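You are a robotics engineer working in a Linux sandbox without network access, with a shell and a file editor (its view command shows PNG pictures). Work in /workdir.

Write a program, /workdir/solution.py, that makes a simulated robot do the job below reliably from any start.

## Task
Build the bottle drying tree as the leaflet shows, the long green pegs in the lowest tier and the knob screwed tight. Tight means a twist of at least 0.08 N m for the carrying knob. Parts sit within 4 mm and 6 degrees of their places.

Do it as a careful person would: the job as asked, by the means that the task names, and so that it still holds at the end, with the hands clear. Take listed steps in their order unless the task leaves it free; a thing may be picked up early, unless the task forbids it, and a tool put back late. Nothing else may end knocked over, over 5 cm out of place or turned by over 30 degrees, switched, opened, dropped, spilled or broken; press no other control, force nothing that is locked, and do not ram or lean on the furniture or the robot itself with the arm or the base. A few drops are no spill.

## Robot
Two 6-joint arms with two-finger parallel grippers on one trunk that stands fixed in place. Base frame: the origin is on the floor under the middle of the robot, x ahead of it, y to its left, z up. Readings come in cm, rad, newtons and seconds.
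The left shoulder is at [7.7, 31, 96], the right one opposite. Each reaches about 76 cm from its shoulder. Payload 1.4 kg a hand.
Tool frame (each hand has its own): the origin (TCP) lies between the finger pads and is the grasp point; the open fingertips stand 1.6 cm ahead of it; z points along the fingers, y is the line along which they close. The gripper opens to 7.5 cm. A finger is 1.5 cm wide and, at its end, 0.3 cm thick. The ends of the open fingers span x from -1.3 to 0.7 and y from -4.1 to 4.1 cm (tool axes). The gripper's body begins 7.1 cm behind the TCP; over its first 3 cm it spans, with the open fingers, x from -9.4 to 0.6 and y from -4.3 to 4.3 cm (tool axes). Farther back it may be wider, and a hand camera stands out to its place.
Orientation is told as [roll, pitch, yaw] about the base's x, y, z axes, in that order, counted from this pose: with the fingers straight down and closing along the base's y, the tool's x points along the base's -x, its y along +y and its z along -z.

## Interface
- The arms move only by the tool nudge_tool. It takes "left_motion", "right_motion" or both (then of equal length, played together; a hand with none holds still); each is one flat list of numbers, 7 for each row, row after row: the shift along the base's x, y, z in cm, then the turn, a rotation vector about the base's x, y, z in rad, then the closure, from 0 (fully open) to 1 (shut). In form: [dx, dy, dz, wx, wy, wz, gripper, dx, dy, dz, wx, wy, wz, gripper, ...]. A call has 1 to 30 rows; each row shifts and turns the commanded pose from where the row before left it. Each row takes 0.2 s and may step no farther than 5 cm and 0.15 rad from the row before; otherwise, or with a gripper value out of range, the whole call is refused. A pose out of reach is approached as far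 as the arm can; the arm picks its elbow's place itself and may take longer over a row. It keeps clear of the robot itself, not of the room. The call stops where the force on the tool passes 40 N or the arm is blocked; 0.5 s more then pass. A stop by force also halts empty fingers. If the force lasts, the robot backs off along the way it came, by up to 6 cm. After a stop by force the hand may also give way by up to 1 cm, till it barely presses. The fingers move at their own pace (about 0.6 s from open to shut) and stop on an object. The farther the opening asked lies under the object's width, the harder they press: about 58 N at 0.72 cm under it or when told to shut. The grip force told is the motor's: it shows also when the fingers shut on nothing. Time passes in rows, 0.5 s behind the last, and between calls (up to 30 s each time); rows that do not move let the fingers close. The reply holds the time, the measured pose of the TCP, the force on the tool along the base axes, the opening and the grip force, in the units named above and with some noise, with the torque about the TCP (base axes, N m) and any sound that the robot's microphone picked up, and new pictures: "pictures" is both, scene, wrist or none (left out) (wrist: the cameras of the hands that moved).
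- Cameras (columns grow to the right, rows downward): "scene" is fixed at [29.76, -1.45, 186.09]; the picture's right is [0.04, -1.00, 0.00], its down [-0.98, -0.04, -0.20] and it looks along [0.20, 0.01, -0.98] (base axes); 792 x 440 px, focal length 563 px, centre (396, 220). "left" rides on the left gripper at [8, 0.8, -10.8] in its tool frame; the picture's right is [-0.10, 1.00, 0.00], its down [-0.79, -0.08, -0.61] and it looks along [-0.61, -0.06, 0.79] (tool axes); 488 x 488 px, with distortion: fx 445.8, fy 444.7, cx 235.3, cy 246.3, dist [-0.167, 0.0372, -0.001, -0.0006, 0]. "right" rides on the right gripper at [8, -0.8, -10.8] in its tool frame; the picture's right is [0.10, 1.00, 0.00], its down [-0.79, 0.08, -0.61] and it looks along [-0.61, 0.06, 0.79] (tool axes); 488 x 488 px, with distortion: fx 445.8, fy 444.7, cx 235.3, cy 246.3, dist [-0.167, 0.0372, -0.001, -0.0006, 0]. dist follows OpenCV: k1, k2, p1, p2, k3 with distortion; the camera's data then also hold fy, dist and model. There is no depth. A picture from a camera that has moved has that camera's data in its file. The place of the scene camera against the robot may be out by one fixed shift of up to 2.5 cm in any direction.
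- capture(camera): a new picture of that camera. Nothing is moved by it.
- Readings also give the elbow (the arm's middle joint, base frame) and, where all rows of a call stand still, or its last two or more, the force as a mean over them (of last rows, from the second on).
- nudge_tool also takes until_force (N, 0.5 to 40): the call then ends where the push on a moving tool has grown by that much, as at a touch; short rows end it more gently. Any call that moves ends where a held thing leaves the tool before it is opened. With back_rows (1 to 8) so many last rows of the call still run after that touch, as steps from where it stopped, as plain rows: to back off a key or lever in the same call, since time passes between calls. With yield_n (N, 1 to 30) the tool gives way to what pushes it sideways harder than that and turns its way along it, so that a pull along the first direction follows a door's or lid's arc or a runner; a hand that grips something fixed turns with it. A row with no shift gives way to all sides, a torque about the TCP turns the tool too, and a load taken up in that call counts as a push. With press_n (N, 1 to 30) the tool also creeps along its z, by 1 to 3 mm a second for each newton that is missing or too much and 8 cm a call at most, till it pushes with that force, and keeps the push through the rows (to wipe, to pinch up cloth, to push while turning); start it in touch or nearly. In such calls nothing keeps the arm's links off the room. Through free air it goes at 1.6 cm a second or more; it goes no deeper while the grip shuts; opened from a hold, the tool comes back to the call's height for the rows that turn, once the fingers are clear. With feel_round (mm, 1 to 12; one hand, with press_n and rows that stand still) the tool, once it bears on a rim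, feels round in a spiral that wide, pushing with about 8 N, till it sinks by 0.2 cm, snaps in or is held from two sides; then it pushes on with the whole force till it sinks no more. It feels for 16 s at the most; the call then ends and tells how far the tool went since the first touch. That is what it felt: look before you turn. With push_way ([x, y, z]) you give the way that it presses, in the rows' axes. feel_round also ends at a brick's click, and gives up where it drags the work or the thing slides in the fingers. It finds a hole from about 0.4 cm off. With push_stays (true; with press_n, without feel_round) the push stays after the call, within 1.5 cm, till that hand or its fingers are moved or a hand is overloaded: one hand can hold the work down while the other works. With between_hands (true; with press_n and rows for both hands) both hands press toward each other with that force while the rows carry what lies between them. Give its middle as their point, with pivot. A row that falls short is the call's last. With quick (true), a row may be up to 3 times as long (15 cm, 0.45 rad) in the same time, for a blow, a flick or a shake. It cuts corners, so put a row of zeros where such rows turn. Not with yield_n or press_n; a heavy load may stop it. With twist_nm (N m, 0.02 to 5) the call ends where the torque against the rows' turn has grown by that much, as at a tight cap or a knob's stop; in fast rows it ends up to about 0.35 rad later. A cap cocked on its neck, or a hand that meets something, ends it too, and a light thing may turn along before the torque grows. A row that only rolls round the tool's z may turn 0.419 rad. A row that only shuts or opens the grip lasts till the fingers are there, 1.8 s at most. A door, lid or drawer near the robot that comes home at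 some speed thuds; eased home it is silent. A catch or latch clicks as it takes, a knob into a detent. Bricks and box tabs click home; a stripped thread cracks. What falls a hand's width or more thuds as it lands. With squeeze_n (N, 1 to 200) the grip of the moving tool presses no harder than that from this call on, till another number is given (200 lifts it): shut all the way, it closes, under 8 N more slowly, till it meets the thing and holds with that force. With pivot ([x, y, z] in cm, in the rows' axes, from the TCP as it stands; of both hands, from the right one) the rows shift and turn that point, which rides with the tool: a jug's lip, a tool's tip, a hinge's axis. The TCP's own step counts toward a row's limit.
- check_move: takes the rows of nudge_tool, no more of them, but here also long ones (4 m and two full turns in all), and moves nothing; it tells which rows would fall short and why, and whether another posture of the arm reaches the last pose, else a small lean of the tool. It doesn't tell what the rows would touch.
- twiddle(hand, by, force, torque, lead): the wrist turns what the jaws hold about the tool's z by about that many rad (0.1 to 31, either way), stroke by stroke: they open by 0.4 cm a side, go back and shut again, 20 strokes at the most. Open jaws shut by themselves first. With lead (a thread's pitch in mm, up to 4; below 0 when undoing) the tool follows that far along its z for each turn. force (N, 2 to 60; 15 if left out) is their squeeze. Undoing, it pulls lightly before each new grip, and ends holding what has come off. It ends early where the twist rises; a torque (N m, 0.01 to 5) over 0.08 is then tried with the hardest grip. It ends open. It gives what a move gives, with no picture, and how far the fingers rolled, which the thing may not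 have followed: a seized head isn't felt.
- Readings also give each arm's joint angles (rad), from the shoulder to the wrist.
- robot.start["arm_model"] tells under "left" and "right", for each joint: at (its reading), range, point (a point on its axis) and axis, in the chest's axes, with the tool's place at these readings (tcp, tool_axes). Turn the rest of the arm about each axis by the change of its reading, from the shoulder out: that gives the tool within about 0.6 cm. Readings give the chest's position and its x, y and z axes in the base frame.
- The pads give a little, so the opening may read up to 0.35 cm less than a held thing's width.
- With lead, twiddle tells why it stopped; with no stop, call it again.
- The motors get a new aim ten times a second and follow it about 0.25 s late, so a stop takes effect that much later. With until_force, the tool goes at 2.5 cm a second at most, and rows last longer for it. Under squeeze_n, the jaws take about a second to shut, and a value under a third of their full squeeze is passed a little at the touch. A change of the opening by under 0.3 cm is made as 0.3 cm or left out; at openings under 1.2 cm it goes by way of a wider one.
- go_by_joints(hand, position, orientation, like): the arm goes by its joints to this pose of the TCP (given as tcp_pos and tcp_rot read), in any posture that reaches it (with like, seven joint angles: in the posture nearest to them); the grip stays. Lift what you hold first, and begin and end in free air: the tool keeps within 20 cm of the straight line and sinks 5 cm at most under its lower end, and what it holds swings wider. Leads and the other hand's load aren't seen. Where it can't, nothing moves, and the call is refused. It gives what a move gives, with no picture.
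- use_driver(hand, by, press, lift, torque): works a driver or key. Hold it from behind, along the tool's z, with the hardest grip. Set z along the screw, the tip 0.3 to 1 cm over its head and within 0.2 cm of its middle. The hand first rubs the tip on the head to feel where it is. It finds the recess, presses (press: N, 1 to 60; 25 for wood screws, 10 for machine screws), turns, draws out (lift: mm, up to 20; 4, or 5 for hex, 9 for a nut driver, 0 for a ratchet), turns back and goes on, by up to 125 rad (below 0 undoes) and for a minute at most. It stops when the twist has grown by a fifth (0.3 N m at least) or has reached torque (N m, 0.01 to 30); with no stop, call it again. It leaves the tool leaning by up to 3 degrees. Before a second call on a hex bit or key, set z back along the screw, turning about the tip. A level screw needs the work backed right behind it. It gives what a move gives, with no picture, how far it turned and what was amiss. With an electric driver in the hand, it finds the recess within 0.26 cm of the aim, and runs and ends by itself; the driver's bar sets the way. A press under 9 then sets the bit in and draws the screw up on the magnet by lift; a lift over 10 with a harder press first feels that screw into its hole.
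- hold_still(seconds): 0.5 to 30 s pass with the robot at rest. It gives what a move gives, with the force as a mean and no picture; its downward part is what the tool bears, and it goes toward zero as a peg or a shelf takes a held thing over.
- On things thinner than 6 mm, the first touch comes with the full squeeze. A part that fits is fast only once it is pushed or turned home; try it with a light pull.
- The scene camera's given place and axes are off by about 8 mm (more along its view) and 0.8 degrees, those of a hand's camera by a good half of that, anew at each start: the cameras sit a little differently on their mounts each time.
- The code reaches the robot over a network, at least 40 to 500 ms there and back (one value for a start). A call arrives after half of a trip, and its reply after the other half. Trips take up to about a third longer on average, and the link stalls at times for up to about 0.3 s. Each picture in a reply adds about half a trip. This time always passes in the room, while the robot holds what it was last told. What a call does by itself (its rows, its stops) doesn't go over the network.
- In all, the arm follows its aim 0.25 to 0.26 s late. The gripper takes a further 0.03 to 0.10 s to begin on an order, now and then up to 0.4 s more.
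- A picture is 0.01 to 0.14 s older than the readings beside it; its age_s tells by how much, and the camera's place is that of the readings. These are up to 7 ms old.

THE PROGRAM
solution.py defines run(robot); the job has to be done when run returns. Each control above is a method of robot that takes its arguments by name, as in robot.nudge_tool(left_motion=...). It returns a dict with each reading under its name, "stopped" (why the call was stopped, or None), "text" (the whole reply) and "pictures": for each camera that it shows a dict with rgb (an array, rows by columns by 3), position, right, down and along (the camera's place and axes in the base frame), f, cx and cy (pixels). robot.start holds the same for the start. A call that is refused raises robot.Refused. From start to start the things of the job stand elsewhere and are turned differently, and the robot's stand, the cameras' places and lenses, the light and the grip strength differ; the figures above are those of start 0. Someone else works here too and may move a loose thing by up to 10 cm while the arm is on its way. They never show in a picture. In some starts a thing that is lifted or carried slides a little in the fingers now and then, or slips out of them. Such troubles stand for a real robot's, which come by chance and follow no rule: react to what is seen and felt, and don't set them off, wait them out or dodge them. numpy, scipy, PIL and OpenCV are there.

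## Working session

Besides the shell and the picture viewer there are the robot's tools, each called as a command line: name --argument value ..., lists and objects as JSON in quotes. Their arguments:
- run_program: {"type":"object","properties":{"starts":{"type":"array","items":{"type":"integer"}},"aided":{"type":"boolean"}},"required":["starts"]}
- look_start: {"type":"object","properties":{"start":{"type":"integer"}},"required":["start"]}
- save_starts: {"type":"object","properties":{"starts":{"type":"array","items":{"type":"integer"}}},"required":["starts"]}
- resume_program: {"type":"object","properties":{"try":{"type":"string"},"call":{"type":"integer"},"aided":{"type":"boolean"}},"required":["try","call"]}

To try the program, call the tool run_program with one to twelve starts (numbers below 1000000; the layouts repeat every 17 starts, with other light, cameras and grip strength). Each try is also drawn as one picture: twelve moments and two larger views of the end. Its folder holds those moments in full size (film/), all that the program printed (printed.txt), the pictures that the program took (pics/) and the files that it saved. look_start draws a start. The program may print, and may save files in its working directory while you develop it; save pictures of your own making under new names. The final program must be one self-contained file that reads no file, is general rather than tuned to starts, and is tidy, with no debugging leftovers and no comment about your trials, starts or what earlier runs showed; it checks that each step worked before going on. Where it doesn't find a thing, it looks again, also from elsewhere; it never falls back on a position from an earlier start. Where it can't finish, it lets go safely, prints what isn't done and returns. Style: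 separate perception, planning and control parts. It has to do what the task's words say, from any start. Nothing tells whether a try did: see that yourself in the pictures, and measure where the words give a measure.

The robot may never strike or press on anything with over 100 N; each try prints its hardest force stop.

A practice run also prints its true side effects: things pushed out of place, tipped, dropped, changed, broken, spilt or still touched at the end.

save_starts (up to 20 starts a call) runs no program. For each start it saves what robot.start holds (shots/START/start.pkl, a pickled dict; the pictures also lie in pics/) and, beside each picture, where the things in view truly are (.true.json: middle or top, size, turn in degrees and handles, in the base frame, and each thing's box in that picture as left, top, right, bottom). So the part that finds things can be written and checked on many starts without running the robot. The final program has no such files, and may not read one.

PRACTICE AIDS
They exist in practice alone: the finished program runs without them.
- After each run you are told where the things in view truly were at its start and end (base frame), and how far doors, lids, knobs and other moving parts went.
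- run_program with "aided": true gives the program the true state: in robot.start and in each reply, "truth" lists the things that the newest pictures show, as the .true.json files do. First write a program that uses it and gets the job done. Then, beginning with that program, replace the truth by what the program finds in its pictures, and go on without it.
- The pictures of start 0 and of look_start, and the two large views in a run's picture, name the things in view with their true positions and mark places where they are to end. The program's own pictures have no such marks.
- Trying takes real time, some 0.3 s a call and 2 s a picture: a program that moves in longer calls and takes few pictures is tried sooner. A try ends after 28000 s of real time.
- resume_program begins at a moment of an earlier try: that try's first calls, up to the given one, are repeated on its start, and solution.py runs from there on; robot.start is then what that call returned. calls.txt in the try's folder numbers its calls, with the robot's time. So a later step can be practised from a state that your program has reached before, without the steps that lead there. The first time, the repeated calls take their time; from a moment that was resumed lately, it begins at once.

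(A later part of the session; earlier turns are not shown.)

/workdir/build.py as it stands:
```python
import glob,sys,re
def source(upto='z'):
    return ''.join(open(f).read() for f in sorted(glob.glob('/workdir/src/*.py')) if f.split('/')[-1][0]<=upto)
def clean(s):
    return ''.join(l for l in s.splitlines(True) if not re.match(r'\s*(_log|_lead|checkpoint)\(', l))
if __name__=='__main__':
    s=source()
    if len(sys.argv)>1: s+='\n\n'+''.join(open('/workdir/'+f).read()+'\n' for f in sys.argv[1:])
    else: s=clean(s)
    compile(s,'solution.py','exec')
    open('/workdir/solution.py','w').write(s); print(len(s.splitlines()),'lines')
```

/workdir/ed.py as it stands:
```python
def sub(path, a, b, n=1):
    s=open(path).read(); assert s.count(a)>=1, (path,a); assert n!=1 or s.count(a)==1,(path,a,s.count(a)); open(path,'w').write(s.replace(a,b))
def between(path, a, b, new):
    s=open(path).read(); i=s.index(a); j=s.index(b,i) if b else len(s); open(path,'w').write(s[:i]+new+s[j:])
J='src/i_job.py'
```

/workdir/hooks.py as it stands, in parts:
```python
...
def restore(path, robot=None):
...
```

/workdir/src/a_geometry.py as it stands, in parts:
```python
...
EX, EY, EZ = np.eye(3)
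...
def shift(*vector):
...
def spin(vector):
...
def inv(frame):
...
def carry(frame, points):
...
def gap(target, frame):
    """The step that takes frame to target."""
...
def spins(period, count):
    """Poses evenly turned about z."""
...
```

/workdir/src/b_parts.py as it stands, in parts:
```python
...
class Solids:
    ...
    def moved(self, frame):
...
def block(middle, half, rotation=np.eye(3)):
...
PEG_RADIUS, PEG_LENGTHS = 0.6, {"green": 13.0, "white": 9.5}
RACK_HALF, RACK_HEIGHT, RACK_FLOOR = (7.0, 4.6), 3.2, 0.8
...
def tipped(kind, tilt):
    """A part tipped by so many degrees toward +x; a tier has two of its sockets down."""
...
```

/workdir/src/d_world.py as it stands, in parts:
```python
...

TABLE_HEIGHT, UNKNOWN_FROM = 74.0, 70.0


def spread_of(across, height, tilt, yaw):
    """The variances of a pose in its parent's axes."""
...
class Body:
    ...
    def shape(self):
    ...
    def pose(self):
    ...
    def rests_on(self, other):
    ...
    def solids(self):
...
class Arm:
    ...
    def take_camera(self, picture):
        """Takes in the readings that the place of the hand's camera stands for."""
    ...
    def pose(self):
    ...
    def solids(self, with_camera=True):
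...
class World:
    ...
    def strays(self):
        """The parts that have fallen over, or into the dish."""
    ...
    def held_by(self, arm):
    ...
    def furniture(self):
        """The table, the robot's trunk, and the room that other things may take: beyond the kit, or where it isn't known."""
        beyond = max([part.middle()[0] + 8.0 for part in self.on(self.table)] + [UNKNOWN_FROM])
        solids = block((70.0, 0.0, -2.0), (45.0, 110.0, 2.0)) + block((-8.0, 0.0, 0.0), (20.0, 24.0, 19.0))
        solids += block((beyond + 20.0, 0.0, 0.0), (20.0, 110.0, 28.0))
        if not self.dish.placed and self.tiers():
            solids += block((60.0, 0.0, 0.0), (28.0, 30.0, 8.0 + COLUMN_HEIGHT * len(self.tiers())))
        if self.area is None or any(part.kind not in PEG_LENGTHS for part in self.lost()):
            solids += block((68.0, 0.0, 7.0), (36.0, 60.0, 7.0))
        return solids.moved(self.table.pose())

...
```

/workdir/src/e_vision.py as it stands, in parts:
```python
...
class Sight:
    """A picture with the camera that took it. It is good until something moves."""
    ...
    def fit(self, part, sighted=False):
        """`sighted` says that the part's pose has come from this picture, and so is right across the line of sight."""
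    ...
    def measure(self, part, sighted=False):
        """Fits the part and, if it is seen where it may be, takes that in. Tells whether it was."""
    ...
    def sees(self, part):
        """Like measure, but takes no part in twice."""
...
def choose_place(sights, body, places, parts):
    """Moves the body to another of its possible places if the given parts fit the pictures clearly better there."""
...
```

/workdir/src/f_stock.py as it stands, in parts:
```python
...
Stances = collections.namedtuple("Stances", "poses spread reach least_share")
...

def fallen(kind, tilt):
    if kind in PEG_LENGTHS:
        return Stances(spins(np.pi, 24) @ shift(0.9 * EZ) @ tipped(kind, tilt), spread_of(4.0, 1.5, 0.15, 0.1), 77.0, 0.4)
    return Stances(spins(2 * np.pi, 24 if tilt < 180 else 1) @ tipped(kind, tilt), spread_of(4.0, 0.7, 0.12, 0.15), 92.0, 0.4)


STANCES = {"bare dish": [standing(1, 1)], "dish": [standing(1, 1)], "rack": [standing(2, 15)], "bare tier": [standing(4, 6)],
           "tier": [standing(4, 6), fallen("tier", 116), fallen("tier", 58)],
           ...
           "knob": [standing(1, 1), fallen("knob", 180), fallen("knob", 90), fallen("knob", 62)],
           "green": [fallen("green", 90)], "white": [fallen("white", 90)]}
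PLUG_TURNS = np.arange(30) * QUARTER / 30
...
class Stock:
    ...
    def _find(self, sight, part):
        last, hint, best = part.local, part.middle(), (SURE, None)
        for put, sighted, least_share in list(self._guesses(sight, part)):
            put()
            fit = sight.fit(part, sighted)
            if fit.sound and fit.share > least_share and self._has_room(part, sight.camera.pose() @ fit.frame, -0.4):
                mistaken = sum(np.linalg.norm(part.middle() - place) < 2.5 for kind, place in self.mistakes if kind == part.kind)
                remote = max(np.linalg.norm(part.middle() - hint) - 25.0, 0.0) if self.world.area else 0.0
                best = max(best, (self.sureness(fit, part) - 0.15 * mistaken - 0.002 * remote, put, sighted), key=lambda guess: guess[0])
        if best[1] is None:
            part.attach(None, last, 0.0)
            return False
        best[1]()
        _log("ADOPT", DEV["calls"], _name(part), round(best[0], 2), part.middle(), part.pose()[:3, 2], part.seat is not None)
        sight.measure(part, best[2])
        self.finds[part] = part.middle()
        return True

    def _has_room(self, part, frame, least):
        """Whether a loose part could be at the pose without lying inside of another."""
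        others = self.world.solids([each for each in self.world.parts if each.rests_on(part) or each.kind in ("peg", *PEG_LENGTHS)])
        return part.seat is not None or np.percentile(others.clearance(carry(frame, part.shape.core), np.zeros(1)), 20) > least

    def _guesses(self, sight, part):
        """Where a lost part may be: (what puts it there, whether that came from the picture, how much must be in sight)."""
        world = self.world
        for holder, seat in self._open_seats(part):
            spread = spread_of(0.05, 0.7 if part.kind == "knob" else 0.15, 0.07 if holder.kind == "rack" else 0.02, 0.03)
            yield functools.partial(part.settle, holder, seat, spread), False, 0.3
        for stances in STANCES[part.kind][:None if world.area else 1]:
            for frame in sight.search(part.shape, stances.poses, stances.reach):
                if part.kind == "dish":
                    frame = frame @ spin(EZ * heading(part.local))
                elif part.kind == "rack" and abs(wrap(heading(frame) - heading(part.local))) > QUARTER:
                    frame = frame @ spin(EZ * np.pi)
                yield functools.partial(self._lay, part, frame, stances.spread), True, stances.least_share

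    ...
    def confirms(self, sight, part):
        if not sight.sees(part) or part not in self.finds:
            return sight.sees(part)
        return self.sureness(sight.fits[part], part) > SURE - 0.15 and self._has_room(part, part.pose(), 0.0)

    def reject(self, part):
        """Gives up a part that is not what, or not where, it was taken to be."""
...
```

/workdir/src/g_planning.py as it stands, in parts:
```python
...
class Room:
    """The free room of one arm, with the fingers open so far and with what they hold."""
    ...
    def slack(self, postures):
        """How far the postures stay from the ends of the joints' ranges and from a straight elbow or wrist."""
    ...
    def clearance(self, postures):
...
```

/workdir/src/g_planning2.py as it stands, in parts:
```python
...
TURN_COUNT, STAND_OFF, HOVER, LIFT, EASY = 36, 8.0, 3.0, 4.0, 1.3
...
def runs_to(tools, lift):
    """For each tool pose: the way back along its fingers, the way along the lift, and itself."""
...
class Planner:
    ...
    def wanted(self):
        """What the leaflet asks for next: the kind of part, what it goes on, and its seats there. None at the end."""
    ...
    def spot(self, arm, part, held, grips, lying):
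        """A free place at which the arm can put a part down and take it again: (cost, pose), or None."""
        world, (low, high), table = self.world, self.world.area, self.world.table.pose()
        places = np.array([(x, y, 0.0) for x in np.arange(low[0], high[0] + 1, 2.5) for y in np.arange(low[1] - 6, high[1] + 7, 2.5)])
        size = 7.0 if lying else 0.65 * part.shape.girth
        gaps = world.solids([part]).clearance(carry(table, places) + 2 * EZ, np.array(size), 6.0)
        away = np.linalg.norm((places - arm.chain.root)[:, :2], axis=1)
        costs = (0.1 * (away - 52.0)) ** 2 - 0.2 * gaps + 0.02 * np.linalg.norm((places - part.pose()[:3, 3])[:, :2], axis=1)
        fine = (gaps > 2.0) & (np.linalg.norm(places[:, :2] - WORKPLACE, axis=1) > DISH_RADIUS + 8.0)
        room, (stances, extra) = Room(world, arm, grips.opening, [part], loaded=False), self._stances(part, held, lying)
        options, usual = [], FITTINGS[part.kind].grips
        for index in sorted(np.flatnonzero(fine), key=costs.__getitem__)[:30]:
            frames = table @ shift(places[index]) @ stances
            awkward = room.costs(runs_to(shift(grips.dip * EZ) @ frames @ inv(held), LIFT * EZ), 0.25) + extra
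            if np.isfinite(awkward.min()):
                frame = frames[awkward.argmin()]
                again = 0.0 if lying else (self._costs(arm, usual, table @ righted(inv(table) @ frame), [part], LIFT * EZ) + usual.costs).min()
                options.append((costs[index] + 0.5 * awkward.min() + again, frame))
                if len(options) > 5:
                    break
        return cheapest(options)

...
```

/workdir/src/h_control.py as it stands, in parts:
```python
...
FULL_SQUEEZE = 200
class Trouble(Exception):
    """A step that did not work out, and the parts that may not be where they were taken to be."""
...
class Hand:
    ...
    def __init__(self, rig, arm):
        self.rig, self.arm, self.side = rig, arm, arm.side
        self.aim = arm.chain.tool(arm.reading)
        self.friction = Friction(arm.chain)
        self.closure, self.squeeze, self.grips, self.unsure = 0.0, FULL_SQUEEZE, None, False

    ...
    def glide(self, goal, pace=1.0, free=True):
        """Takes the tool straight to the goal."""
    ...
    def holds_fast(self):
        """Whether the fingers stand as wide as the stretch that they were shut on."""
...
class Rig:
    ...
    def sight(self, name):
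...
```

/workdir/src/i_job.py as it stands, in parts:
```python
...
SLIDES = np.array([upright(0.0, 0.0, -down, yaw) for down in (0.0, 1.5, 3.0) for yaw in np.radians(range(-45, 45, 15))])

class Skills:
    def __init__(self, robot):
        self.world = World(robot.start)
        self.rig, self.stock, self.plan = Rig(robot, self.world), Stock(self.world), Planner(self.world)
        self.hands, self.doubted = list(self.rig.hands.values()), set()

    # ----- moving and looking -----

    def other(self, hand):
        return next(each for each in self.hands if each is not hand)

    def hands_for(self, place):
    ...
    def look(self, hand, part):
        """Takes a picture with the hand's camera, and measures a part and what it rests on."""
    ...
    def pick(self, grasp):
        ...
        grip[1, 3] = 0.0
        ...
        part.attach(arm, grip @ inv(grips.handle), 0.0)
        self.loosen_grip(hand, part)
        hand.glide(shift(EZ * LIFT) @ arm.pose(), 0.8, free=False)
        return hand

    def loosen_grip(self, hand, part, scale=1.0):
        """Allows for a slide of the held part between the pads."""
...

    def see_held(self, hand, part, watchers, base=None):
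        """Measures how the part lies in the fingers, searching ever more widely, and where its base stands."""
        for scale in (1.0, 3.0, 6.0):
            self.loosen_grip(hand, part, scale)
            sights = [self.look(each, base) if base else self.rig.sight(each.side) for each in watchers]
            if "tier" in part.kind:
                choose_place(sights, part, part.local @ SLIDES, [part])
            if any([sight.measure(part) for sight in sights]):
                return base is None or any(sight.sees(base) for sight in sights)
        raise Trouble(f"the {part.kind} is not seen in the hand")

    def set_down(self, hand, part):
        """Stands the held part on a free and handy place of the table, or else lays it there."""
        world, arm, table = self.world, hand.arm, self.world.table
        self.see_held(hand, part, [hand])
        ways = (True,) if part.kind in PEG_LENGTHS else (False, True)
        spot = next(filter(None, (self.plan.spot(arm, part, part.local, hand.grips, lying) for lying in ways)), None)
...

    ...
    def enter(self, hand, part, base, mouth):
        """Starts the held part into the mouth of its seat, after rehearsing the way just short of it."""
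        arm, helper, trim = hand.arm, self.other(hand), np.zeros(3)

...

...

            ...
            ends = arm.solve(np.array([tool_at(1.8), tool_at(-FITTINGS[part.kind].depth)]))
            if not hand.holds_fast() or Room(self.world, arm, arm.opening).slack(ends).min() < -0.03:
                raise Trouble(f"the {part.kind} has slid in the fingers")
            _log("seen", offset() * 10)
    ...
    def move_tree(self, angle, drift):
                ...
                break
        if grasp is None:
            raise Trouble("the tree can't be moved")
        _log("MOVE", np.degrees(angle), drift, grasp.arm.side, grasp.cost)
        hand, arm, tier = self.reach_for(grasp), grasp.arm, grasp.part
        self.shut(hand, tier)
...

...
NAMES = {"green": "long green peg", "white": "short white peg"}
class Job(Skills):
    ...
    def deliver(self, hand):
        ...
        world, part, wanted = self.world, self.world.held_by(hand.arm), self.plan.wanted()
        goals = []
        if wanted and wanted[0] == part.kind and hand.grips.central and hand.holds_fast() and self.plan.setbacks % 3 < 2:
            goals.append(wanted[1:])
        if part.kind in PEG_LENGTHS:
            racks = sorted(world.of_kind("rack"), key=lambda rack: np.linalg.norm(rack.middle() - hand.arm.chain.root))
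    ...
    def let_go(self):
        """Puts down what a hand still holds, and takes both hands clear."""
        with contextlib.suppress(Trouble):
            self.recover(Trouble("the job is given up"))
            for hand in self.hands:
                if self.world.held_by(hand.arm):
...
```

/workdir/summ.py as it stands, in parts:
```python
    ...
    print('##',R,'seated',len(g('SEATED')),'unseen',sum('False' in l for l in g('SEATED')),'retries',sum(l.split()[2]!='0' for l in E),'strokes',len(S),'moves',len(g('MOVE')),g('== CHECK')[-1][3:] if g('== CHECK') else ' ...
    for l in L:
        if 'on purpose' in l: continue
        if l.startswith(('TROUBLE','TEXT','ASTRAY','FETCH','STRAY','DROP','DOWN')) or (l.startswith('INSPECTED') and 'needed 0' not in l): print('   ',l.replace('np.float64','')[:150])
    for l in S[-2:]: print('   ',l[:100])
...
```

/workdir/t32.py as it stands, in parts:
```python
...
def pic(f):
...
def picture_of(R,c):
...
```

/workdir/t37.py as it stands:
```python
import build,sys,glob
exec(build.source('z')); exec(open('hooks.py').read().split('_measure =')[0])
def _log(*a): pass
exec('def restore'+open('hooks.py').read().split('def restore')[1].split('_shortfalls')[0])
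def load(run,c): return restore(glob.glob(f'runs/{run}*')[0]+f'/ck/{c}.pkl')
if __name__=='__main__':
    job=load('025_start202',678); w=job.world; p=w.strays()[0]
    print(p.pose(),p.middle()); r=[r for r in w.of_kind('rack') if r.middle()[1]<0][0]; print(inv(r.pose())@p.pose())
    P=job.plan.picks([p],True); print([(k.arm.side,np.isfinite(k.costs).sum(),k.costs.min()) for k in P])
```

```bash
cd /workdir && python3 - <<'E'
from ed import *
F='src/f_stock.py'
sub(F,"self._has_room(part, sight.camera.pose() @ fit.frame, -0.4)","self._can_lie(part, sight.camera.pose() @ fit.frame, 1.6)")
sub(F,"self._has_room(part, part.pose(), 0.0)","self._can_lie(part, part.pose(), 0.2)")
between(F,"    def _has_room(","    def _guesses(",'''    def _can_lie(self, part, frame, doubt):
        """Whether a part that has got loose could lie at the pose: on something, and inside of nothing."""
        world = self.world
        if part.seat is not None or not world.area:
            return True
        others = world.solids([each for each in world.parts if each.rests_on(part)]) + TABLE_TOP.moved(world.table.pose())
        core, edges = (others.clearance(carry(frame, points), np.zeros(1)) for points in (part.shape.core, part.shape.points))
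        return np.percentile(core, 20) > -0.5 * doubt and edges.min() < 0.4 + doubt

''')
sub(F,'''def fallen(kind, tilt):
    if kind in PEG_LENGTHS:
        return Stances(spins(np.pi, 24) @ shift(0.9 * EZ) @ tipped(kind, tilt), spread_of(4.0, 1.5, 0.15, 0.1), 77.0, 0.4)
    return Stances(spins(2 * np.pi, 24 if tilt < 180 else 1) @ tipped(kind, tilt), spread_of(4.0, 0.7, 0.12, 0.15), 92.0, 0.4)
''','''def fallen(kind, tilt):
    return Stances(spins(2 * np.pi, 24 if tilt < 180 else 1) @ tipped(kind, tilt), spread_of(4.0, 0.7, 0.12, 0.15), 92.0, 0.4)


def lying(kind, height):
    return Stances(spins(np.pi, 24) @ shift(height * EZ) @ tipped(kind, 90), spread_of(4.0, 1.5, 0.15, 0.1), 77.0, 0.4)
''')
sub(F,'''           "green": [fallen("green", 90)], "white": [fallen("white", 90)]}''','''           **{kind: [lying(kind, 0.9), lying(kind, RACK_HEIGHT)] for kind in PEG_LENGTHS}}''')
D='src/d_world.py'
sub(D,"TABLE_HEIGHT, UNKNOWN_FROM = 74.0, 70.0\n","TABLE_HEIGHT, UNKNOWN_FROM = 74.0, 70.0\nTABLE_TOP = block((70.0, 0.0, -2.0), (45.0, 110.0, 2.0))\n")
sub(D,"solids = block((70.0, 0.0, -2.0), (45.0, 110.0, 2.0)) + block(","solids = TABLE_TOP + block(")
E
grep -n "lying" src/*.py | head -20; OMP_NUM_THREADS=1 python3 t38.py 025 2>&1 | sed 's/np.float..//g' | grep "white\|green"
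```

```text
src/c_arm.py:82:    """Balls (x, y, z, radius) that fill the finger on the tool's +y side, its pad lying in y = 0."""
src/f_stock.py:18:def lying(kind, height):
src/f_stock.py:26:           **{kind: [lying(kind, 0.9), lying(kind, RACK_HEIGHT)] for kind in PEG_LENGTHS}}
src/g_planning2.py:138:    def _stances(part, held, lying):
src/g_planning2.py:140:        or lying with its foot toward the robot."""
src/g_planning2.py:141:        if lying:
src/g_planning2.py:149:    def spot(self, arm, part, held, grips, lying):
src/g_planning2.py:153:        size = 7.0 if lying else 0.65 * part.shape.girth
src/g_planning2.py:158:        room, (stances, extra) = Room(world, arm, grips.opening, [part], loaded=False), self._stances(part, held, lying)
src/g_planning2.py:165:                again = 0.0 if lying else (self._costs(arm, usual, table @ righted(inv(table) @ frame), [part], LIFT * EZ) + usual.costs).min()
src/g_planning2.py:175:        for lying in (False, True):
src/g_planning2.py:176:            suited = [grasp for grasp in grasps if (grasp.part.pose()[2, 2] < 0.9 if lying else
src/g_planning2.py:179:                if self.spot(grasp.arm, grasp.part, inv(grasp.tool), grasp.grips, lying):
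src/i_job.py:135:        spot = next(filter(None, (self.plan.spot(arm, part, part.local, hand.grips, lying) for lying in ways)), None)
025_start202 168 green truth [[50.0, 35.3, 74.6]] found [('green', [48.6, 35.1, 75.4], (1.77), (1.0))] 1.7s
025_start202 278 green truth [[52.1, -21.6, 74.6]] found [('green', [51.1, -21.4, 75.3], (1.75), (1.0))] 1.4s
025_start202 350 white truth [[41.8, 17.9, 74.6]] found [('white', [40.5, 18.1, 75.2], (1.53), (1.0))] 4.0s
025_start202 425 white truth [[49.3, -19.1, 74.6]] found [('white', [48.2, -18.8, 75.2], (1.58), (1.0))] 3.9s
025_start202 452 white truth [[49.3, -19.1, 74.6]] found [('white', [48.2, -18.8, 75.2], (1.58), (1.0)), ('white', [37.7, -11.2, 77.5], (1.52), (1.0))] 7.6s
025_start202 641 white truth [[49.3, 31.2, 76.4]] found [('white', [47.7, 32.4, 75.0], (1.58), (0.68)), ('white', [37.6, -11.3, 77.4], (1.54), (1.0))] 8.5s
025_start203 258 green truth [[69.1, 47.5, 74.6]] found [('green', [67.2, 45.9, 77.6], (1.68), (1.0))] 1.2s
025_start203 383 white truth [[58.7, -20.7, 76.3]] found [('white', [58.8, -20.9, 75.1], (1.58), (0.61))] 4.5s
025_start203 450 white truth [[46.0, 32.2, 77.8]] found [('white', [45.4, 32.3, 77.5], (1.44), (1.0))] 4.5s
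025_start203 653 white truth [[66.8, 19.0, 74.6]] found [('white', [65.8, 18.9, 75.1], (1.52), (1.0))] 4.4s
025_start205 283 white truth [[37.2, -16.7, 76.3]] found [('white', [36.1, -16.7, 75.2], (1.49), (0.77))] 4.0s
025_start205 580 white truth [[-22.4, -53.8, 0.6]] found [('white', [47.8, 25.0, 75.4], (1.35), (0.51))] 4.6s
025_start205 660 white truth [[17.1, -33.3, 0.6]] found [('white', [45.4, -17.8, 75.4], (1.33), (0.58))] 8.0s
```

```bash
cd /workdir && python3 - <<'E'
from ed import *
F='src/f_stock.py'
sub(F,'''            fit = sight.fit(part, sighted)
            if fit.sound and fit.share > least_share and self._can_lie(''','''            fit = self._can_lie(part, part.pose(), 1.6) and sight.fit(part, sighted)
            if fit and fit.sound and fit.share > least_share and self._can_lie(''')
sub(F,"def lying(kind, height):","def level(kind, height):")
sub(F,"[lying(kind, 0.9), lying(kind, RACK_HEIGHT)]","[level(kind, 0.9), level(kind, RACK_HEIGHT)]")
E
OMP_NUM_THREADS=1 python3 t38.py 025_start203 025_start205 2>&1 | sed 's/np.float..//g'
```

```text
025_start203 258 green truth [[69.1, 47.5, 74.6]] found [('green', [68.2, 47.1, 75.3], (1.65), (1.0))] 0.8s
025_start203 383 white truth [[58.7, -20.7, 76.3]] found [('white', [58.8, -20.9, 75.1], (1.58), (0.61))] 4.1s
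025_start203 450 white truth [[46.0, 32.2, 77.8]] found [('white', [45.4, 32.3, 77.5], (1.44), (1.0))] 4.1s
025_start203 502 top tier truth [[67.4, -32.6, 77.0]] found [('top tier', [66.5, -31.7, 77.2], (1.64), (1.0))] 3.0s
025_start203 653 white truth [[66.8, 19.0, 74.6]] found [('white', [65.8, 18.9, 75.1], (1.52), (1.0))] 4.2s
025_start205 283 white truth [[37.2, -16.7, 76.3]] found [('white', [36.1, -16.7, 75.2], (1.49), (0.77))] 3.9s
025_start205 463 top tier truth [[77.5, 1.3, 77.0]] found [('top tier', [76.6, 2.3, 77.2], (1.64), (1.0))] 3.1s
025_start205 499 top tier truth [[56.1, -20.3, 78.0]] found [('top tier', [55.6, -20.0, 77.1], (1.57), (1.0))] 3.0s
025_start205 535 top tier truth [[56.0, -24.1, 78.0]] found [('top tier', [55.2, -23.7, 77.1], (1.57), (1.0))] 3.2s
025_start205 580 white truth [[-22.4, -53.8, 0.6]] found [('white', [47.8, 25.0, 75.4], (1.35), (0.51))] 4.3s
025_start205 660 white truth [[17.1, -33.3, 0.6]] found [('white', [45.4, -17.8, 75.4], (1.33), (0.58))] 8.8s
```

```bash
cd /workdir && python3 - <<'E'
from ed import *
between(J,"    def see_held(","    def set_down(",'''    def see_held(self, hand, part, watchers, base=None):
        """Measures how the part lies in the fingers, searching ever more widely, and where its base stands."""
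        slides = SLIDES if "tier" in part.kind else [np.eye(4)]
        for scale, swings in ((1.0, [0.0]), (2.0, SWINGS), (6.0, [0.0])):
            self.loosen_grip(hand, part, scale)
            sights = [self.look(each, base) if base else self.rig.sight(each.side) for each in watchers]
            pads = shift((part.local @ hand.grips.handle)[:3, 3])
            places = [pads @ spin(EY * swing) @ inv(pads) @ part.local @ slide for swing in swings for slide in slides]
            if len(places) > 1:
                choose_place(sights, part, places, [part])
            if any([sight.measure(part) for sight in sights]):
                return base is None or any(sight.sees(base) for sight in sights)
        raise Trouble(f"the {part.kind} is not seen in the hand")

''')
sub(J,"\n\n\nclass Skills:","\nSWINGS = np.radians(range(-60, 61, 15))\n\n\nclass Skills:")
sub(J,'''        self.see_held(hand, part, [hand])
        ways = (True,)''','''        with contextlib.suppress(Trouble):
            self.see_held(hand, part, [hand])
        ways = (True,)''')
sub(J,'''        self.see_held(hand, part, [hand])
        hand.glide(shift(-EZ * 0.3)''','''        with contextlib.suppress(Trouble):
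            self.see_held(hand, part, [hand])
        hand.glide(shift(-EZ * 0.3)''')
sub(J,"arm, helper, trim = hand.arm, self.other(hand), np.zeros(3)","arm, helper, trim, planned = hand.arm, self.other(hand), np.zeros(3), part.local")
sub(J,'''            if not hand.holds_fast() or Room(self.world, arm, arm.opening).slack(ends).min() < -0.03:
''','''            turned = np.linalg.norm(gap(part.local, planned)[3:])
            if not hand.holds_fast() or turned > 0.25 or Room(self.world, arm, arm.opening).slack(ends).min() < -0.03:
''')
sub(J,'''        goals = []
        if wanted and wanted[0] == part.kind and hand.grips.central and hand.holds_fast() and self.plan.setbacks % 3 < 2:
            goals.append(wanted[1:])
        if part.kind in PEG_LENGTHS:''','''        goals, hand.deliveries = [], hand.deliveries + 1
        if wanted and wanted[0] == part.kind and hand.grips.central and hand.holds_fast() and hand.deliveries <= 3:
            goals.append(wanted[1:])
        if part.kind in PEG_LENGTHS and hand.deliveries <= 4:''')
sub(J,'''        self.loosen_grip(hand, part)
        hand.glide(shift(EZ * LIFT)''','''        self.loosen_grip(hand, part)
        hand.deliveries = 0
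        hand.glide(shift(EZ * LIFT)''')
sub('src/h_control.py',"self.closure, self.squeeze, self.grips, self.unsure = 0.0, FULL_SQUEEZE, None, False","self.closure, self.squeeze, self.unsure = 0.0, FULL_SQUEEZE, False\n        self.grips, self.deliveries = None, 0")
sub(J,'''        if grasp is None:
            raise Trouble(f"no {NAMES''','''        if grasp is None:
            for part in world.strays() if plan.setbacks == 2 else ():
                self.stock.reject(part)
            raise Trouble(f"no {NAMES''')
sub('src/g_planning2.py',"runs_to(shift(grips.dip * EZ) @ frames @ inv(held), LIFT * EZ), 0.25) + extra","runs_to(shift(2 * grips.dip * EZ) @ frames @ inv(held), LIFT * EZ), 0.25) + extra")
E
cat > t39.py <<'E'
from t37 import *
import t32,time
R='runs/025_start201'
job=restore(R+'/ck/142.pkl'); w=job.world; hand=job.rig.hands['left']; part=w.held_by(hand.arm)
w.cov[part.slot,part.slot]=0
def sight(name):
    p=t32.pic(t32.picture_of(R,147)); hand.arm.take_camera(p); return Sight(w,hand.arm.camera,p)
job.rig.sight=sight; b=part.local; t=time.process_time()
_m=Sight.measure
def m(s,p,*a):
    ok=_m(s,p,*a); print(ok,s.fits[p].quality,time.process_time()-t); return ok
Sight.measure=m
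print(job.see_held(hand,part,[hand]),gap(part.local,b)*[1,1,1,57,57,57])
E
OMP_NUM_THREADS=1 python3 t39.py
```

```text
False 0.18250568136828557 2.302170973
True 0.7887559572618483 21.726196079
True [ -4.23  -0.07   2.05  -0.57 -44.05  -1.82]
```

```bash
cd /workdir && python3 - <<'E'
from ed import *
sub('summ.py',"""if 'on purpose' in l: continue\n""","""if 'on purpose' in l or 'heard: thud' in l: continue
        key=re.sub(r'[-\\d.]+','',l)[:60]; seen[key]=seen.get(key,0)+1
        if seen[key]>2 and not l.startswith('DROP'): continue\n""")
sub('summ.py',"    for l in L:\n","    seen={}\n    for l in L:\n")
E
python3 build.py hooks.py x5.py
```

```text
2523 lines
```

run_program --starts '[206,207,208,209,210,211]' --aided true

```text
start 206: the program ran to its end; ended at 2139 s after 869 calls; force stops 0; side effects: none; picture: runs/026_start206/film.png
truly, at the start (base frame, cm): drip dish middle [59.8, -4.0, 76.7], turned -92.0 degrees; tree tier middle [65.7, 19.1, 78.7], turned -18.0 degrees; long bottle peg middle [50.7, -41.1, 81.3], turned -100.0 degrees; long bottle peg middle [51.5, -36.6, 81.3], turned -100.0 degrees; long bottle peg middle [50.6, 26.4, 81.3], turned -88.0 degrees; long bottle peg middle [50.8, 21.8, 81.3], turned -88.0 degrees; tree tier middle [76.7, 36.4, 78.7], turned -66.0 degrees; short bottle peg middle [46.0, -40.3, 79.5], turned -100.0 degrees; short bottle peg middle [46.8, -35.7, 79.5], turned -100.0 degrees; short bottle peg middle [47.6, -31.2, 79.5], turned -100.0 degrees; short bottle peg middle [52.3, -32.1, 79.5], turned -100.0 degrees; top tier middle [63.5, -31.1, 78.4], turned -174.0 degrees; short bottle peg middle [46.2, 17.0, 79.5], turned -88.0 degrees; short bottle peg middle [46.0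, 21.6, 79.5], turned -88.0 degrees; short bottle peg middle [45.8, 26.2, 79.5], turned -88.0 degrees; short bottle peg middle [51.0, 17.2, 79.5], turned -88.0 degrees
truly, at the end (base frame, cm): drip dish middle [51.9, -0.4, 76.7], turned 5.0 degrees; tree tier middle [51.9, -0.4, 82.2], turned 93.0 degrees; long bottle peg middle [58.9, 0.0, 84.1], turned 61.0 degrees; long bottle peg middle [51.5, 6.6, 84.1], turned -29.0 degrees; long bottle peg middle [44.9, -0.8, 84.1], turned 26.0 degrees; long bottle peg middle [52.2, -7.4, 84.1], turned -3.0 degrees; tree tier middle [51.9, -0.4, 89.7], turned 47.0 degrees; short bottle peg middle [51.9, 5.4, 97.8], turned -152.0 degrees; short bottle peg middle [46.1, -0.5, 97.8], turned 62.0 degrees; short bottle peg middle [47.7, 3.6, 90.3], turned 97.0 degrees; short bottle peg middle [55.9, 3.8, 90.3], turned 124.0 degrees; top tier middle [51.9, -0.4, 96.9], turned 90.0 degrees; short bottle peg middle [51.9, -6.3, 97.8], turned 78.0 degrees; short bottle peg middle [56.2, -4.4, 90.3], turned 18.0 degrees; short bottle peg middle [47.9, -4.7, 90.3], turned -33.0 degrees; short bottle peg middle [57.8, -0.4, 97.8], turned 112.0 degrees
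Setback: dropped on purpose
Setback: dropped on purpose
Setback: dropped on purpose
Setback: dropped on purpose
Setback: dropped on purpose
The tree is built and the knob is tight.

start 207: the program ran to its end; ended at 539 s after 221 calls; force stops 0; side effects: bt peg03 is still touched; picture: runs/026_start207/film.png
truly, at the start (base frame, cm): drip dish middle [65.1, 6.8, 76.7], turned 99.0 degrees; tree tier middle [67.2, 30.6, 78.7], turned -94.0 degrees; long bottle peg middle [49.2, -28.2, 81.3], turned -120.0 degrees; long bottle peg middle [51.4, -24.2, 81.3], turned -120.0 degrees; long bottle peg middle [48.4, 35.4, 81.3], turned -81.0 degrees; long bottle peg middle [49.1, 30.9, 81.3], turned -81.0 degrees; tree tier middle [59.4, 49.8, 78.7], turned -119.0 degrees; short bottle peg middle [45.0, -25.8, 79.5], turned -120.0 degrees; short bottle peg middle [47.3, -21.8, 79.5], turned -120.0 degrees; short bottle peg middle [49.5, -17.8, 79.5], turned -120.0 degrees; short bottle peg middle [53.7, -20.2, 79.5], turned -120.0 degrees; top tier middle [76.3, -16.6, 78.4], turned 105.0 degrees; short bottle peg middle [45.1, 25.6, 79.5], turned -81.0 degrees; short bottle peg middle [44.3, 30.1, 79.5], turned -81.0 degrees; short bottle peg middle [43.6, 34.7, 79.5], turned -81.0 degrees; short bottle peg middle [49.8, 26.3, 79.5], turned -81.0 degrees
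truly, at the end (base frame, cm): drip dish middle [49.6, 1.2, 76.7], turned 100.0 degrees; tree tier middle [67.2, 30.6, 78.7], turned -94.0 degrees; long bottle peg middle [50.9, -5.7, 84.1], turned -129.0 degrees; long bottle peg middle [42.7, -0.1, 84.1], turned -89.0 degrees; long bottle peg middle [48.3, 35.4, 81.3], turned -81.0 degrees; long bottle peg middle [43.4, 32.8, 81.9], turned -108.0 degrees; tree tier middle [49.6, 1.2, 82.2], turned -169.0 degrees; short bottle peg middle [44.9, -25.9, 79.5], turned -120.0 degrees; short bottle peg middle [47.2, -21.9, 79.5], turned -120.0 degrees; short bottle peg middle [49.5, -17.9, 79.5], turned -120.0 degrees; short bottle peg middle [53.7, -20.4, 79.5], turned -120.0 degrees; top tier middle [76.3, -16.6, 78.4], turned 105.0 degrees; short bottle peg middle [45.0, 25.6, 79.5], turned -81.0 degrees; short bottle peg middle [44.3, 30.1, 79.5], turned -81.0 degrees; short bottle peg middle [43.7, 34.6, 79.5], turned -84.0 degrees; short bottle peg middle [49.7, 26.3, 79.5], turned -81.0 degrees
Setback: dropped on purpose
Setback: dropped on purpose
Setback: the left arm has no free way
Setback: the left arm has no free way
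Setback: the left arm has no free way
Setback: the left arm has no free way
Setback: the left arm has no free way
Setback: the left arm has no free way
Not done: 8 x short white peg not on the tree; 2 x long green peg not on the tree; 1 x top tier not on the tree; 1 x tier not on the tree; 1 x knob not on the tree; the knob is not screwed tight

start 208: the program ran to its end; ended at 2759 s after 1042 calls; force stops 0; side effects: none; picture: runs/026_start208/film.png
truly, at the start (base frame, cm): drip dish middle [44.1, 0.5, 76.7], turned -174.0 degrees; tree tier middle [56.7, 24.9, 78.7], turned 0.0 degrees; long bottle peg middle [46.2, -27.8, 81.3], turned -89.0 degrees; long bottle peg middle [46.1, -23.2, 81.3], turned -89.0 degrees; long bottle peg middle [43.3, 31.6, 81.3], turned -73.0 degrees; long bottle peg middle [44.6, 27.3, 81.3], turned -73.0 degrees; tree tier middle [61.4, 47.1, 78.7], turned 108.0 degrees; short bottle peg middle [41.4, -27.9, 79.5], turned -89.0 degrees; short bottle peg middle [41.3, -23.3, 79.5], turned -89.0 degrees; short bottle peg middle [41.2, -18.7, 79.5], turned -89.0 degrees; short bottle peg middle [46.0, -18.6, 79.5], turned -89.0 degrees; top tier middle [59.9, -31.9, 78.4], turned -172.0 degrees; short bottle peg middle [41.4, 21.4, 79.5], turned -73.0 degrees; short bottle peg middle [40.0, 25.8, 79.5], turned -73.0 degrees; short bottle peg middle [38.7, 30.2, 79.5], turned -73.0 degrees; short bottle peg middle [46.0, 22.9, 79.5], turned -73.0 degrees
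truly, at the end (base frame, cm): drip dish middle [49.1, 0.5, 76.7], turned 154.0 degrees; tree tier middle [49.1, 0.5, 82.2], turned -118.0 degrees; long bottle peg middle [45.7, -5.7, 84.1], turned 165.0 degrees; long bottle peg middle [52.3, 6.7, 84.1], turned -111.0 degrees; long bottle peg middle [42.8, 3.7, 84.1], turned 134.0 degrees; tree tier middle [49.1, 0.5, 89.7], turned 106.0 degrees; short bottle peg middle [52.0, 5.5, 97.8], turned 175.0 degrees; short bottle peg middle [46.1, -4.6, 97.8], turned 171.0 degrees; short bottle peg middle [44.0, 3.4, 97.8], turned -166.0 degrees; short bottle peg middle [50.6, -5.1, 90.3], turned -81.0 degrees; top tier middle [49.1, 0.5, 96.9], turned -31.0 degrees; short bottle peg middle [47.5, 6.1, 90.3], turned -6.0 degrees; short bottle peg middle [54.7, 2.1, 90.3], turned -96.0 degrees; short bottle peg middle [54.1, -2.4, 97.8], turned 114.0 degrees; short bottle peg middle [43.4, -1.2, 90.3], turned -87.0 degrees; carrying knob middle [49.1, 0.5, 101.7], turned 89.0 degrees
Setback: dropped on purpose
Setback: dropped on purpose
Setback: dropped on purpose
Setback: the left arm didn't get there: out of reach
Setback: the left arm didn't get there: out of reach
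Setback: the left arm didn't get there: out of reach
Setback: the left arm didn't get there: out of reach
Setback: the left arm didn't get there: out of reach
Setback: dropped on purpose
Setback: there is no place to put the knob down
The tree is built and the knob is tight.

start 209: the program ran to its end; ended at 648 s after 248 calls; force stops 0; side effects: bt peg03 is still touched; picture: runs/026_start209/film.png
truly, at the start (base frame, cm): drip dish middle [57.1, -7.0, 76.7], turned 88.0 degrees; tree tier middle [68.9, 13.5, 78.7], turned -102.0 degrees; long bottle peg middle [55.9, -33.7, 81.3], turned -65.0 degrees; long bottle peg middle [54.0, -29.5, 81.3], turned -65.0 degrees; long bottle peg middle [52.4, 20.6, 81.3], turned -91.0 degrees; long bottle peg middle [52.3, 16.0, 81.3], turned -91.0 degrees; tree tier middle [67.1, 33.4, 78.7], turned 27.0 degrees; short bottle peg middle [51.6, -35.7, 79.5], turned -65.0 degrees; short bottle peg middle [49.6, -31.6, 79.5], turned -65.0 degrees; short bottle peg middle [47.7, -27.4, 79.5], turned -65.0 degrees; short bottle peg middle [52.0, -25.4, 79.5], turned -65.0 degrees; top tier middle [70.2, -33.5, 78.4], turned -98.0 degrees; short bottle peg middle [47.4, 11.5, 79.5], turned -91.0 degrees; short bottle peg middle [47.5, 16.1, 79.5], turned -91.0 degrees; short bottle peg middle [47.6, 20.7, 79.5], turned -91.0 degrees; short bottle peg middle [52.2, 11.4, 79.5], turned -91.0 degrees
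truly, at the end (base frame, cm): drip dish middle [54.6, -6.1, 76.7], turned 86.0 degrees; tree tier middle [68.9, 13.5, 78.7], turned -102.0 degrees; long bottle peg middle [47.6, -5.7, 84.1], turned 35.0 degrees; long bottle peg middle [54.1, -13.1, 84.1], turned -71.0 degrees; long bottle peg middle [52.3, 20.7, 81.3], turned -91.0 degrees; long bottle peg middle [44.5, 45.5, 103.8], turned -51.0 degrees; tree tier middle [54.6, -6.1, 82.2], turned 176.0 degrees; short bottle peg middle [51.5, -35.7, 79.5], turned -65.0 degrees; short bottle peg middle [49.5, -31.6, 79.5], turned -65.0 degrees; short bottle peg middle [47.6, -27.4, 79.5], turned -65.0 degrees; short bottle peg middle [51.9, -25.4, 79.5], turned -65.0 degrees; top tier middle [70.2, -33.5, 78.4], turned -98.0 degrees; short bottle peg middle [47.4, 11.5, 79.5], turned -91.0 degrees; short bottle peg middle [47.5, 16.1, 79.5], turned -91.0 degrees; short bottle peg middle [47.5, 20.7, 79.5], turned -91.0 degrees; short bottle peg middle [52.2, 11.5, 79.5], turned -91.0 degrees
Setback: dropped on purpose
Setback: dropped on purpose
Setback: there is no place to put the green down
Setback: there is no place to put the green down
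Setback: there is no place to put the green down
Setback: there is no place to put the green down
Setback: there is no place to put the green down
Setback: there is no place to put the green down
Not done: 8 x short white peg not on the tree; 2 x long green peg not on the tree; 1 x top tier not on the tree; 1 x tier not on the tree; 1 x knob not on the tree; the knob is not screwed tight

start 210: the program ran to its end; ended at 1047 s after 394 calls; force stops 0; side effects: bt peg20 is still touched; picture: runs/026_start210/film.png
truly, at the start (base frame, cm): drip dish middle [52.1, -2.1, 76.7], turned 176.0 degrees; tree tier middle [74.7, 5.2, 78.7], turned -108.0 degrees; long bottle peg middle [51.4, -30.8, 81.3], turned -72.0 degrees; long bottle peg middle [50.0, -26.4, 81.3], turned -72.0 degrees; long bottle peg middle [48.3, 31.5, 81.3], turned -59.0 degrees; long bottle peg middle [50.7, 27.6, 81.3], turned -59.0 degrees; tree tier middle [72.6, 34.5, 78.7], turned 60.0 degrees; short bottle peg middle [46.8, -32.3, 79.5], turned -72.0 degrees; short bottle peg middle [45.4, -27.9, 79.5], turned -72.0 degrees; short bottle peg middle [44.0, -23.5, 79.5], turned -72.0 degrees; short bottle peg middle [48.6, -22.1, 79.5], turned -72.0 degrees; top tier middle [72.9, -27.6, 78.4], turned -104.0 degrees; short bottle peg middle [49.0, 21.1, 79.5], turned -59.0 degrees; short bottle peg middle [46.6, 25.1, 79.5], turned -59.0 degrees; short bottle peg middle [44.2, 29.0, 79.5], turned -59.0 degrees; short bottle peg middle [53.1, 23.6, 79.5], turned -59.0 degrees
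truly, at the end (base frame, cm): drip dish middle [51.2, -0.6, 76.7], turned 130.0 degrees; tree tier middle [51.2, -0.6, 89.7], turned 178.0 degrees; long bottle peg middle [46.0, -5.3, 84.1], turned -77.0 degrees; long bottle peg middle [55.8, -5.9, 84.1], turned -25.0 degrees; long bottle peg middle [56.5, 4.0, 84.1], turned -94.0 degrees; long bottle peg middle [46.5, 4.6, 84.1], turned -134.0 degrees; tree tier middle [51.2, -0.6, 82.2], turned -48.0 degrees; short bottle peg middle [46.7, -32.5, 79.5], turned -72.0 degrees; short bottle peg middle [45.3, -28.1, 79.5], turned -72.0 degrees; short bottle peg middle [43.9, -23.7, 79.5], turned -72.0 degrees; short bottle peg middle [51.1, -6.5, 90.3], turned -15.0 degrees; top tier middle [72.9, -27.6, 78.4], turned -104.0 degrees; short bottle peg middle [48.4, 16.5, 78.9], turned 123.0 degrees; short bottle peg middle [46.5, 25.1, 79.5], turned -59.0 degrees; short bottle peg middle [44.1, 29.0, 79.5], turned -59.0 degrees; short bottle peg middle [45.3, -0.4, 90.3], turned -60.0 degrees
Setback: dropped on purpose
Setback: dropped on purpose
Setback: dropped on purpose
Setback: the left arm has no free way
Setback: the left arm has no free way
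Setback: the left arm has no free way
Setback: the left arm has no free way
Setback: the left arm has no free way
Setback: the left arm has no free way
Not done: 6 x short white peg not on the tree; 1 x top tier not on the tree; 1 x knob not on the tree; the knob is not screwed tight

start 211: the program ran to its end; ended at 2766 s after 855 calls; force stops 0; side effects: none; picture: runs/026_start211/film.png
truly, at the start (base frame, cm): drip dish middle [55.9, -3.8, 76.7], turned -83.0 degrees; tree tier middle [58.2, 24.9, 78.7], turned 93.0 degrees; long bottle peg middle [46.3, -33.7, 81.3], turned -105.0 degrees; long bottle peg middle [47.5, -29.3, 81.3], turned -105.0 degrees; long bottle peg middle [47.4, 28.5, 81.3], turned -104.0 degrees; long bottle peg middle [46.3, 24.0, 81.3], turned -104.0 degrees; tree tier middle [68.2, 39.4, 78.7], turned 101.0 degrees; short bottle peg middle [41.7, -32.5, 79.5], turned -105.0 degrees; short bottle peg middle [42.8, -28.1, 79.5], turned -105.0 degrees; short bottle peg middle [44.0, -23.6, 79.5], turned -105.0 degrees; short bottle peg middle [48.7, -24.8, 79.5], turned -105.0 degrees; top tier middle [82.1, -36.4, 78.4], turned 63.0 degrees; short bottle peg middle [40.6, 20.7, 79.5], turned -104.0 degrees; short bottle peg middle [41.7, 25.2, 79.5], turned -104.0 degrees; short bottle peg middle [42.8, 29.6, 79.5], turned -104.0 degrees; short bottle peg middle [45.2, 19.6, 79.5], turned -104.0 degrees
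truly, at the end (base frame, cm): drip dish middle [51.0, -1.5, 76.7], turned -84.0 degrees; tree tier middle [51.0, -1.6, 82.2], turned 96.0 degrees; long bottle peg middle [46.2, -25.6, 77.8], turned -110.0 degrees; long bottle peg middle [58.0, -0.8, 84.1], turned -55.0 degrees; long bottle peg middle [51.8, -8.5, 84.1], turned -120.0 degrees; long bottle peg middle [44.1, -2.4, 84.1], turned 65.0 degrees; tree tier middle [74.7, 46.1, 78.7], turned 99.0 degrees; short bottle peg middle [41.6, -32.5, 79.5], turned -105.0 degrees; short bottle peg middle [42.8, -28.1, 79.5], turned -103.0 degrees; short bottle peg middle [44.0, -23.6, 79.5], turned -105.0 degrees; short bottle peg middle [48.6, -24.8, 79.5], turned -105.0 degrees; top tier middle [82.1, -36.4, 78.4], turned 63.0 degrees; short bottle peg middle [40.5, 20.7, 79.5], turned -103.0 degrees; short bottle peg middle [41.6, 25.2, 79.6], turned -103.0 degrees; short bottle peg middle [42.6, 29.7, 79.6], turned -103.0 degrees; short bottle peg middle [45.2, 19.6, 79.5], turned -103.0 degrees
Setback: the tier is not seen where it was
Setback: dropped on purpose
Setback: dropped on purpose
Setback: dropped on purpose
Setback: dropped on purpose
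Setback: no long green peg can be found and brought to the tree
Setback: no long green peg can be found and brought to the tree
Setback: no long green peg can be found and brought to the tree
Setback: no long green peg can be found and brought to the tree
Setback: no long green peg can be found and brought to the tree
Setback: no long green peg can be found and brought to the tree
Setback: no long green peg can be found and brought to the tree
Not done: 8 x short white peg not on the tree; 1 x long green peg not on the tree; 1 x top tier not on the tree; 1 x tier not on the tree; 1 x knob not on the tree; the knob is not screwed tight
```

```bash
cd /workdir && python3 summ.py 026
```

```text
## runs/026_start206 seated 16 unseen 0 retries 3 strokes 30 moves 5 CHECKPOINT 869 step t=2138.6 cpu=145
    DROP 203 green4 row 3 at [ 57.81 -32.45  96.07]
    STRAY 211 [('green4', 'table')] ((3.01), 'green4', 'right', 30, 1.2)
    DROP 317 white9 row 1 at [42.68 24.76 84.76]
    STRAY 327 [('white9', 'table')] ((3.56), 'white9', 'left', 70, 1.2)
    DROP 402 white7 row 4 at [ 49.29 -20.31  86.68]
    STRAY 412 [('white7', 'table')] ((5.6), 'white7', 'right', 110, 1.2)
    DROP 475 white14 row 1 at [50.31 16.51 84.43]
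    DROP 598 white5 row 8 at [ 51.89 -14.15  97.69]
    STRAY 608 [('white5', 'dish')] ((5.23), 'white5', 'right', 130, 1.2)
    SCREW 0.17 twist 0.17 followed 23.1 1 0
    SCREW 0.16 twist 0.2 followed 67.9 2 0
    final 16 [0.3 0.3 0.8 2.  1.4 1.6]
## runs/026_start207 seated 3 unseen 0 retries 0 strokes 0 moves 1 CHECKPOINT 219 trouble t=536.3 cpu=51
    DROP 68 tier15 row 5 at [64.58 38.08 89.45]
    STRAY 78 [('tier15', 'table')] ((3.19), 'tier15', 'left', 69, 1.9)
    DOWN tier15 [53.74 53.72  0.26] 8.00000000000021
    DROP 197 green12 row 1 at [52.87 30.12 91.05]
    STRAY 207 [('green12', 'table')] ((5.6), 'green12', 'left', 50, 1.2)
    TROUBLE 214 the left arm has no free way
    TROUBLE 215 the left arm has no free way
    final 3 [0.3 0.5 0.5 1.2 1.3 0.4]
## runs/026_start208 seated 16 unseen 0 retries 0 strokes 31 moves 5 CHECKPOINT 1042 step t=2759.3 cpu=264
    DROP 115 green5 row 3 at [52.04 26.34 94.87]
    STRAY 123 [('green5', 'table')] ((4.78), 'green5', 'left', 130, 1.2)
    DROP 394 top_tier17 row 9 at [ 55.15 -17.99  99.8 ]
    STRAY 422 [('top_tier17', 'table')] ((0.92), 'top_tier17', 'right', 60, 3.8)
    DROP 458 white2 row 8 at [ 43.67   8.19 100.97]
    INSPECTED 469 white2 needed 1 misses 1 [68.3  -6.31 74.05] [0.08 1.   0.01]
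    INSPECTED 481 white2 needed 2 misses 1 [ 74.04 -19.35  74.75] [-0.98  0.16 -0.08]
    STRAY 491 [('white2', 'table')] ((6.11), 'white2', 'left', 90, 1.2)
    TEXT 625 nudge_tool ["left hand out of reach, approached as far as the arm can: row 20 (row 20: the arm would meet the robot's body; short by 1.5 cm a
    TROUBLE 625 the left arm didn't get there: out of reach
    TEXT 631 nudge_tool ["left hand out of reach, approached as far as the arm can: row 20 (row 20: the arm would meet the robot's body; short by 1.5 cm a
    TROUBLE 631 the left arm didn't get there: out of reach
    DOWN knob18 [ 56.16 -22.48  -0.  ] 4.353408482428142e-06
    DROP 679 knob18 row 3 at [ 59.25 -16.98  87.09]
    INSPECTED 688 knob18 needed 2 misses 3 [ 84.39 -60.39  75.58] [-0.38  0.82  0.43]
    STRAY 701 [('knob18', 'table')] ((7.0), 'knob18', 'right', 120, 4.34)
    TROUBLE 709 there is no place to put the knob down
    DOWN knob18 [ 57.1  -37.48   2.17] 90.0
    STRAY 722 [('knob18', 'table')] ((5.07), 'knob18', 'right', 108, 4.34)
    DOWN knob18 [ 57.19 -38.01   2.17] 90.0
    DOWN knob18 [ 57.1  -37.48   2.17] 90.0
    DOWN knob18 [ 57.46 -36.48   2.17] 90.0
    SCREW 0.14 twist 0.26 followed 53.9 1 0
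    SCREW 0.29 twist 0.25 followed 71.0 2 0
    final 16 [0.4 0.2 1.1 1.6 1.7 1.6]
## runs/026_start209 seated 3 unseen 0 retries 1 strokes 0 moves 1 CHECKPOINT 246 trouble t=645.0 cpu=43
    DROP 72 tier17 row 1 at [67.79 29.62 84.45]
    STRAY 83 [('tier17', 'table')] ((0.73), 'tier17', 'left', 56, 1.9)
    DOWN tier17 [54.91 40.93  0.26] 8.000000000000483
    DROP 209 green11 row 1 at [56.47 17.28 90.41]
    STRAY 221 [('green11', 'table')] ((9.83), 'green11', 'left', 100, 1.2)
    TROUBLE 230 there is no place to put the green down
    TROUBLE 234 there is no place to put the green down
    final 3 [0.4 0.2 0.4 1.1 1.7 0.3]
## runs/026_start210 seated 8 unseen 0 retries 0 strokes 0 moves 2 CHECKPOINT 392 trouble t=1043.4 cpu=80
    DROP 75 tier16 row 9 at [64.19 16.23 92.38]
    STRAY 83 [('tier16', 'table')] ((2.04), 'tier16', 'left', 55, 3.8)
    DROP 239 tier17 row 8 at [65.48  8.03 95.83]
    STRAY 247 [('tier17', 'table')] ((3.16), 'tier17', 'left', 64, 1.9)
    DOWN tier17 [61.95 40.39  0.49] 14.9999999999998
    DROP 367 white13 row 6 at [49.78 11.12 91.48]
    STRAY 379 [('white13', 'table')] ((6.4), 'white13', 'left', 120, 1.2)
    TROUBLE 387 the left arm has no free way
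    TROUBLE 388 the left arm has no free way
    final 8 [0.4 0.4 1.2 1.6 1.5 1.1]
## runs/026_start211 seated 4 unseen 0 retries 0 strokes 0 moves 1 CHECKPOINT 855 trouble t=2766.3 cpu=258
    TROUBLE 69 the tier is not seen where it was
    INSPECTED 77 tier17 needed 1 misses 3 [67.61 40.06 76.7 ] [-0. -0.  1.]
    DROP 131 green11 row 8 at [ 50.27 -25.87 100.55]
    STRAY 139 [('green11', 'table')] ((6.24), 'green11', 'right', 90, 1.2)
    DROP 176 green9 row 7 at [ 52.97 -25.04  96.1 ]
    INSPECTED 195 green9 needed 2 misses 0 [ 45.28 -25.08  77.7 ] [-0.94  0.34 -0.  ]
    INSPECTED 215 green9 needed 2 misses 0 [ 45.3  -25.09  77.72] [-0.94  0.34 -0.  ]
    INSPECTED 239 green9 needed 2 misses 0 [ 45.29 -25.08  77.71] [-0.94  0.34 -0.  ]
    INSPECTED 275 green9 needed 2 misses 0 [ 45.37 -25.11  77.73] [-0.94  0.34 -0.  ]
    DROP 286 green6 row 7 at [51.26 14.28 92.17]
    INSPECTED 311 green9 needed 2 misses 0 [ 45.33 -25.08  77.72] [-0.94  0.34 -0.01]
    INSPECTED 354 green9 needed 2 misses 3 [ 46.19 -25.61  78.77] [-0.93  0.29  0.24]
    INSPECTED 391 green9 needed 2 misses 0 [ 45.54 -25.2   77.72] [-0.94  0.34 -0.01]
    STRAY 393 [('green6', 'table')] ((5.97), 'green6', 'left', 90, 1.2)
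    DROP 430 green4 row 6 at [56.28 23.71 92.92]
    INSPECTED 458 green9 needed 2 misses 0 [ 45.47 -25.2   77.72] [-0.94  0.34 -0.01]
    INSPECTED 487 green9 needed 2 misses 0 [ 45.47 -25.21  77.74] [-0.94  0.34  0.  ]
    STRAY 512 [('green4', 'table')] ((2.76), 'green4', 'left', 30, 1.2)
    FETCH None
    TROUBLE 538 no long green peg can be found and brought to the tree
    INSPECTED 630 green9 needed 2 misses 3 [ 44.23 -24.73  77.36] [-0.9   0.35 -0.28]
    FETCH None
    TROUBLE 632 no long green peg can be found and brought to the tree
    INSPECTED 706 green9 needed 2 misses 0 [ 45.05 -25.04  77.73] [-0.94  0.34 -0.01]
    INSPECTED 802 green9 needed 2 misses 3 [ 47.65 -25.8   77.25] [-0.94  0.28  0.18]
    final 4 [0.3 0.5 1.4 1.8 1.9 0.6]
```

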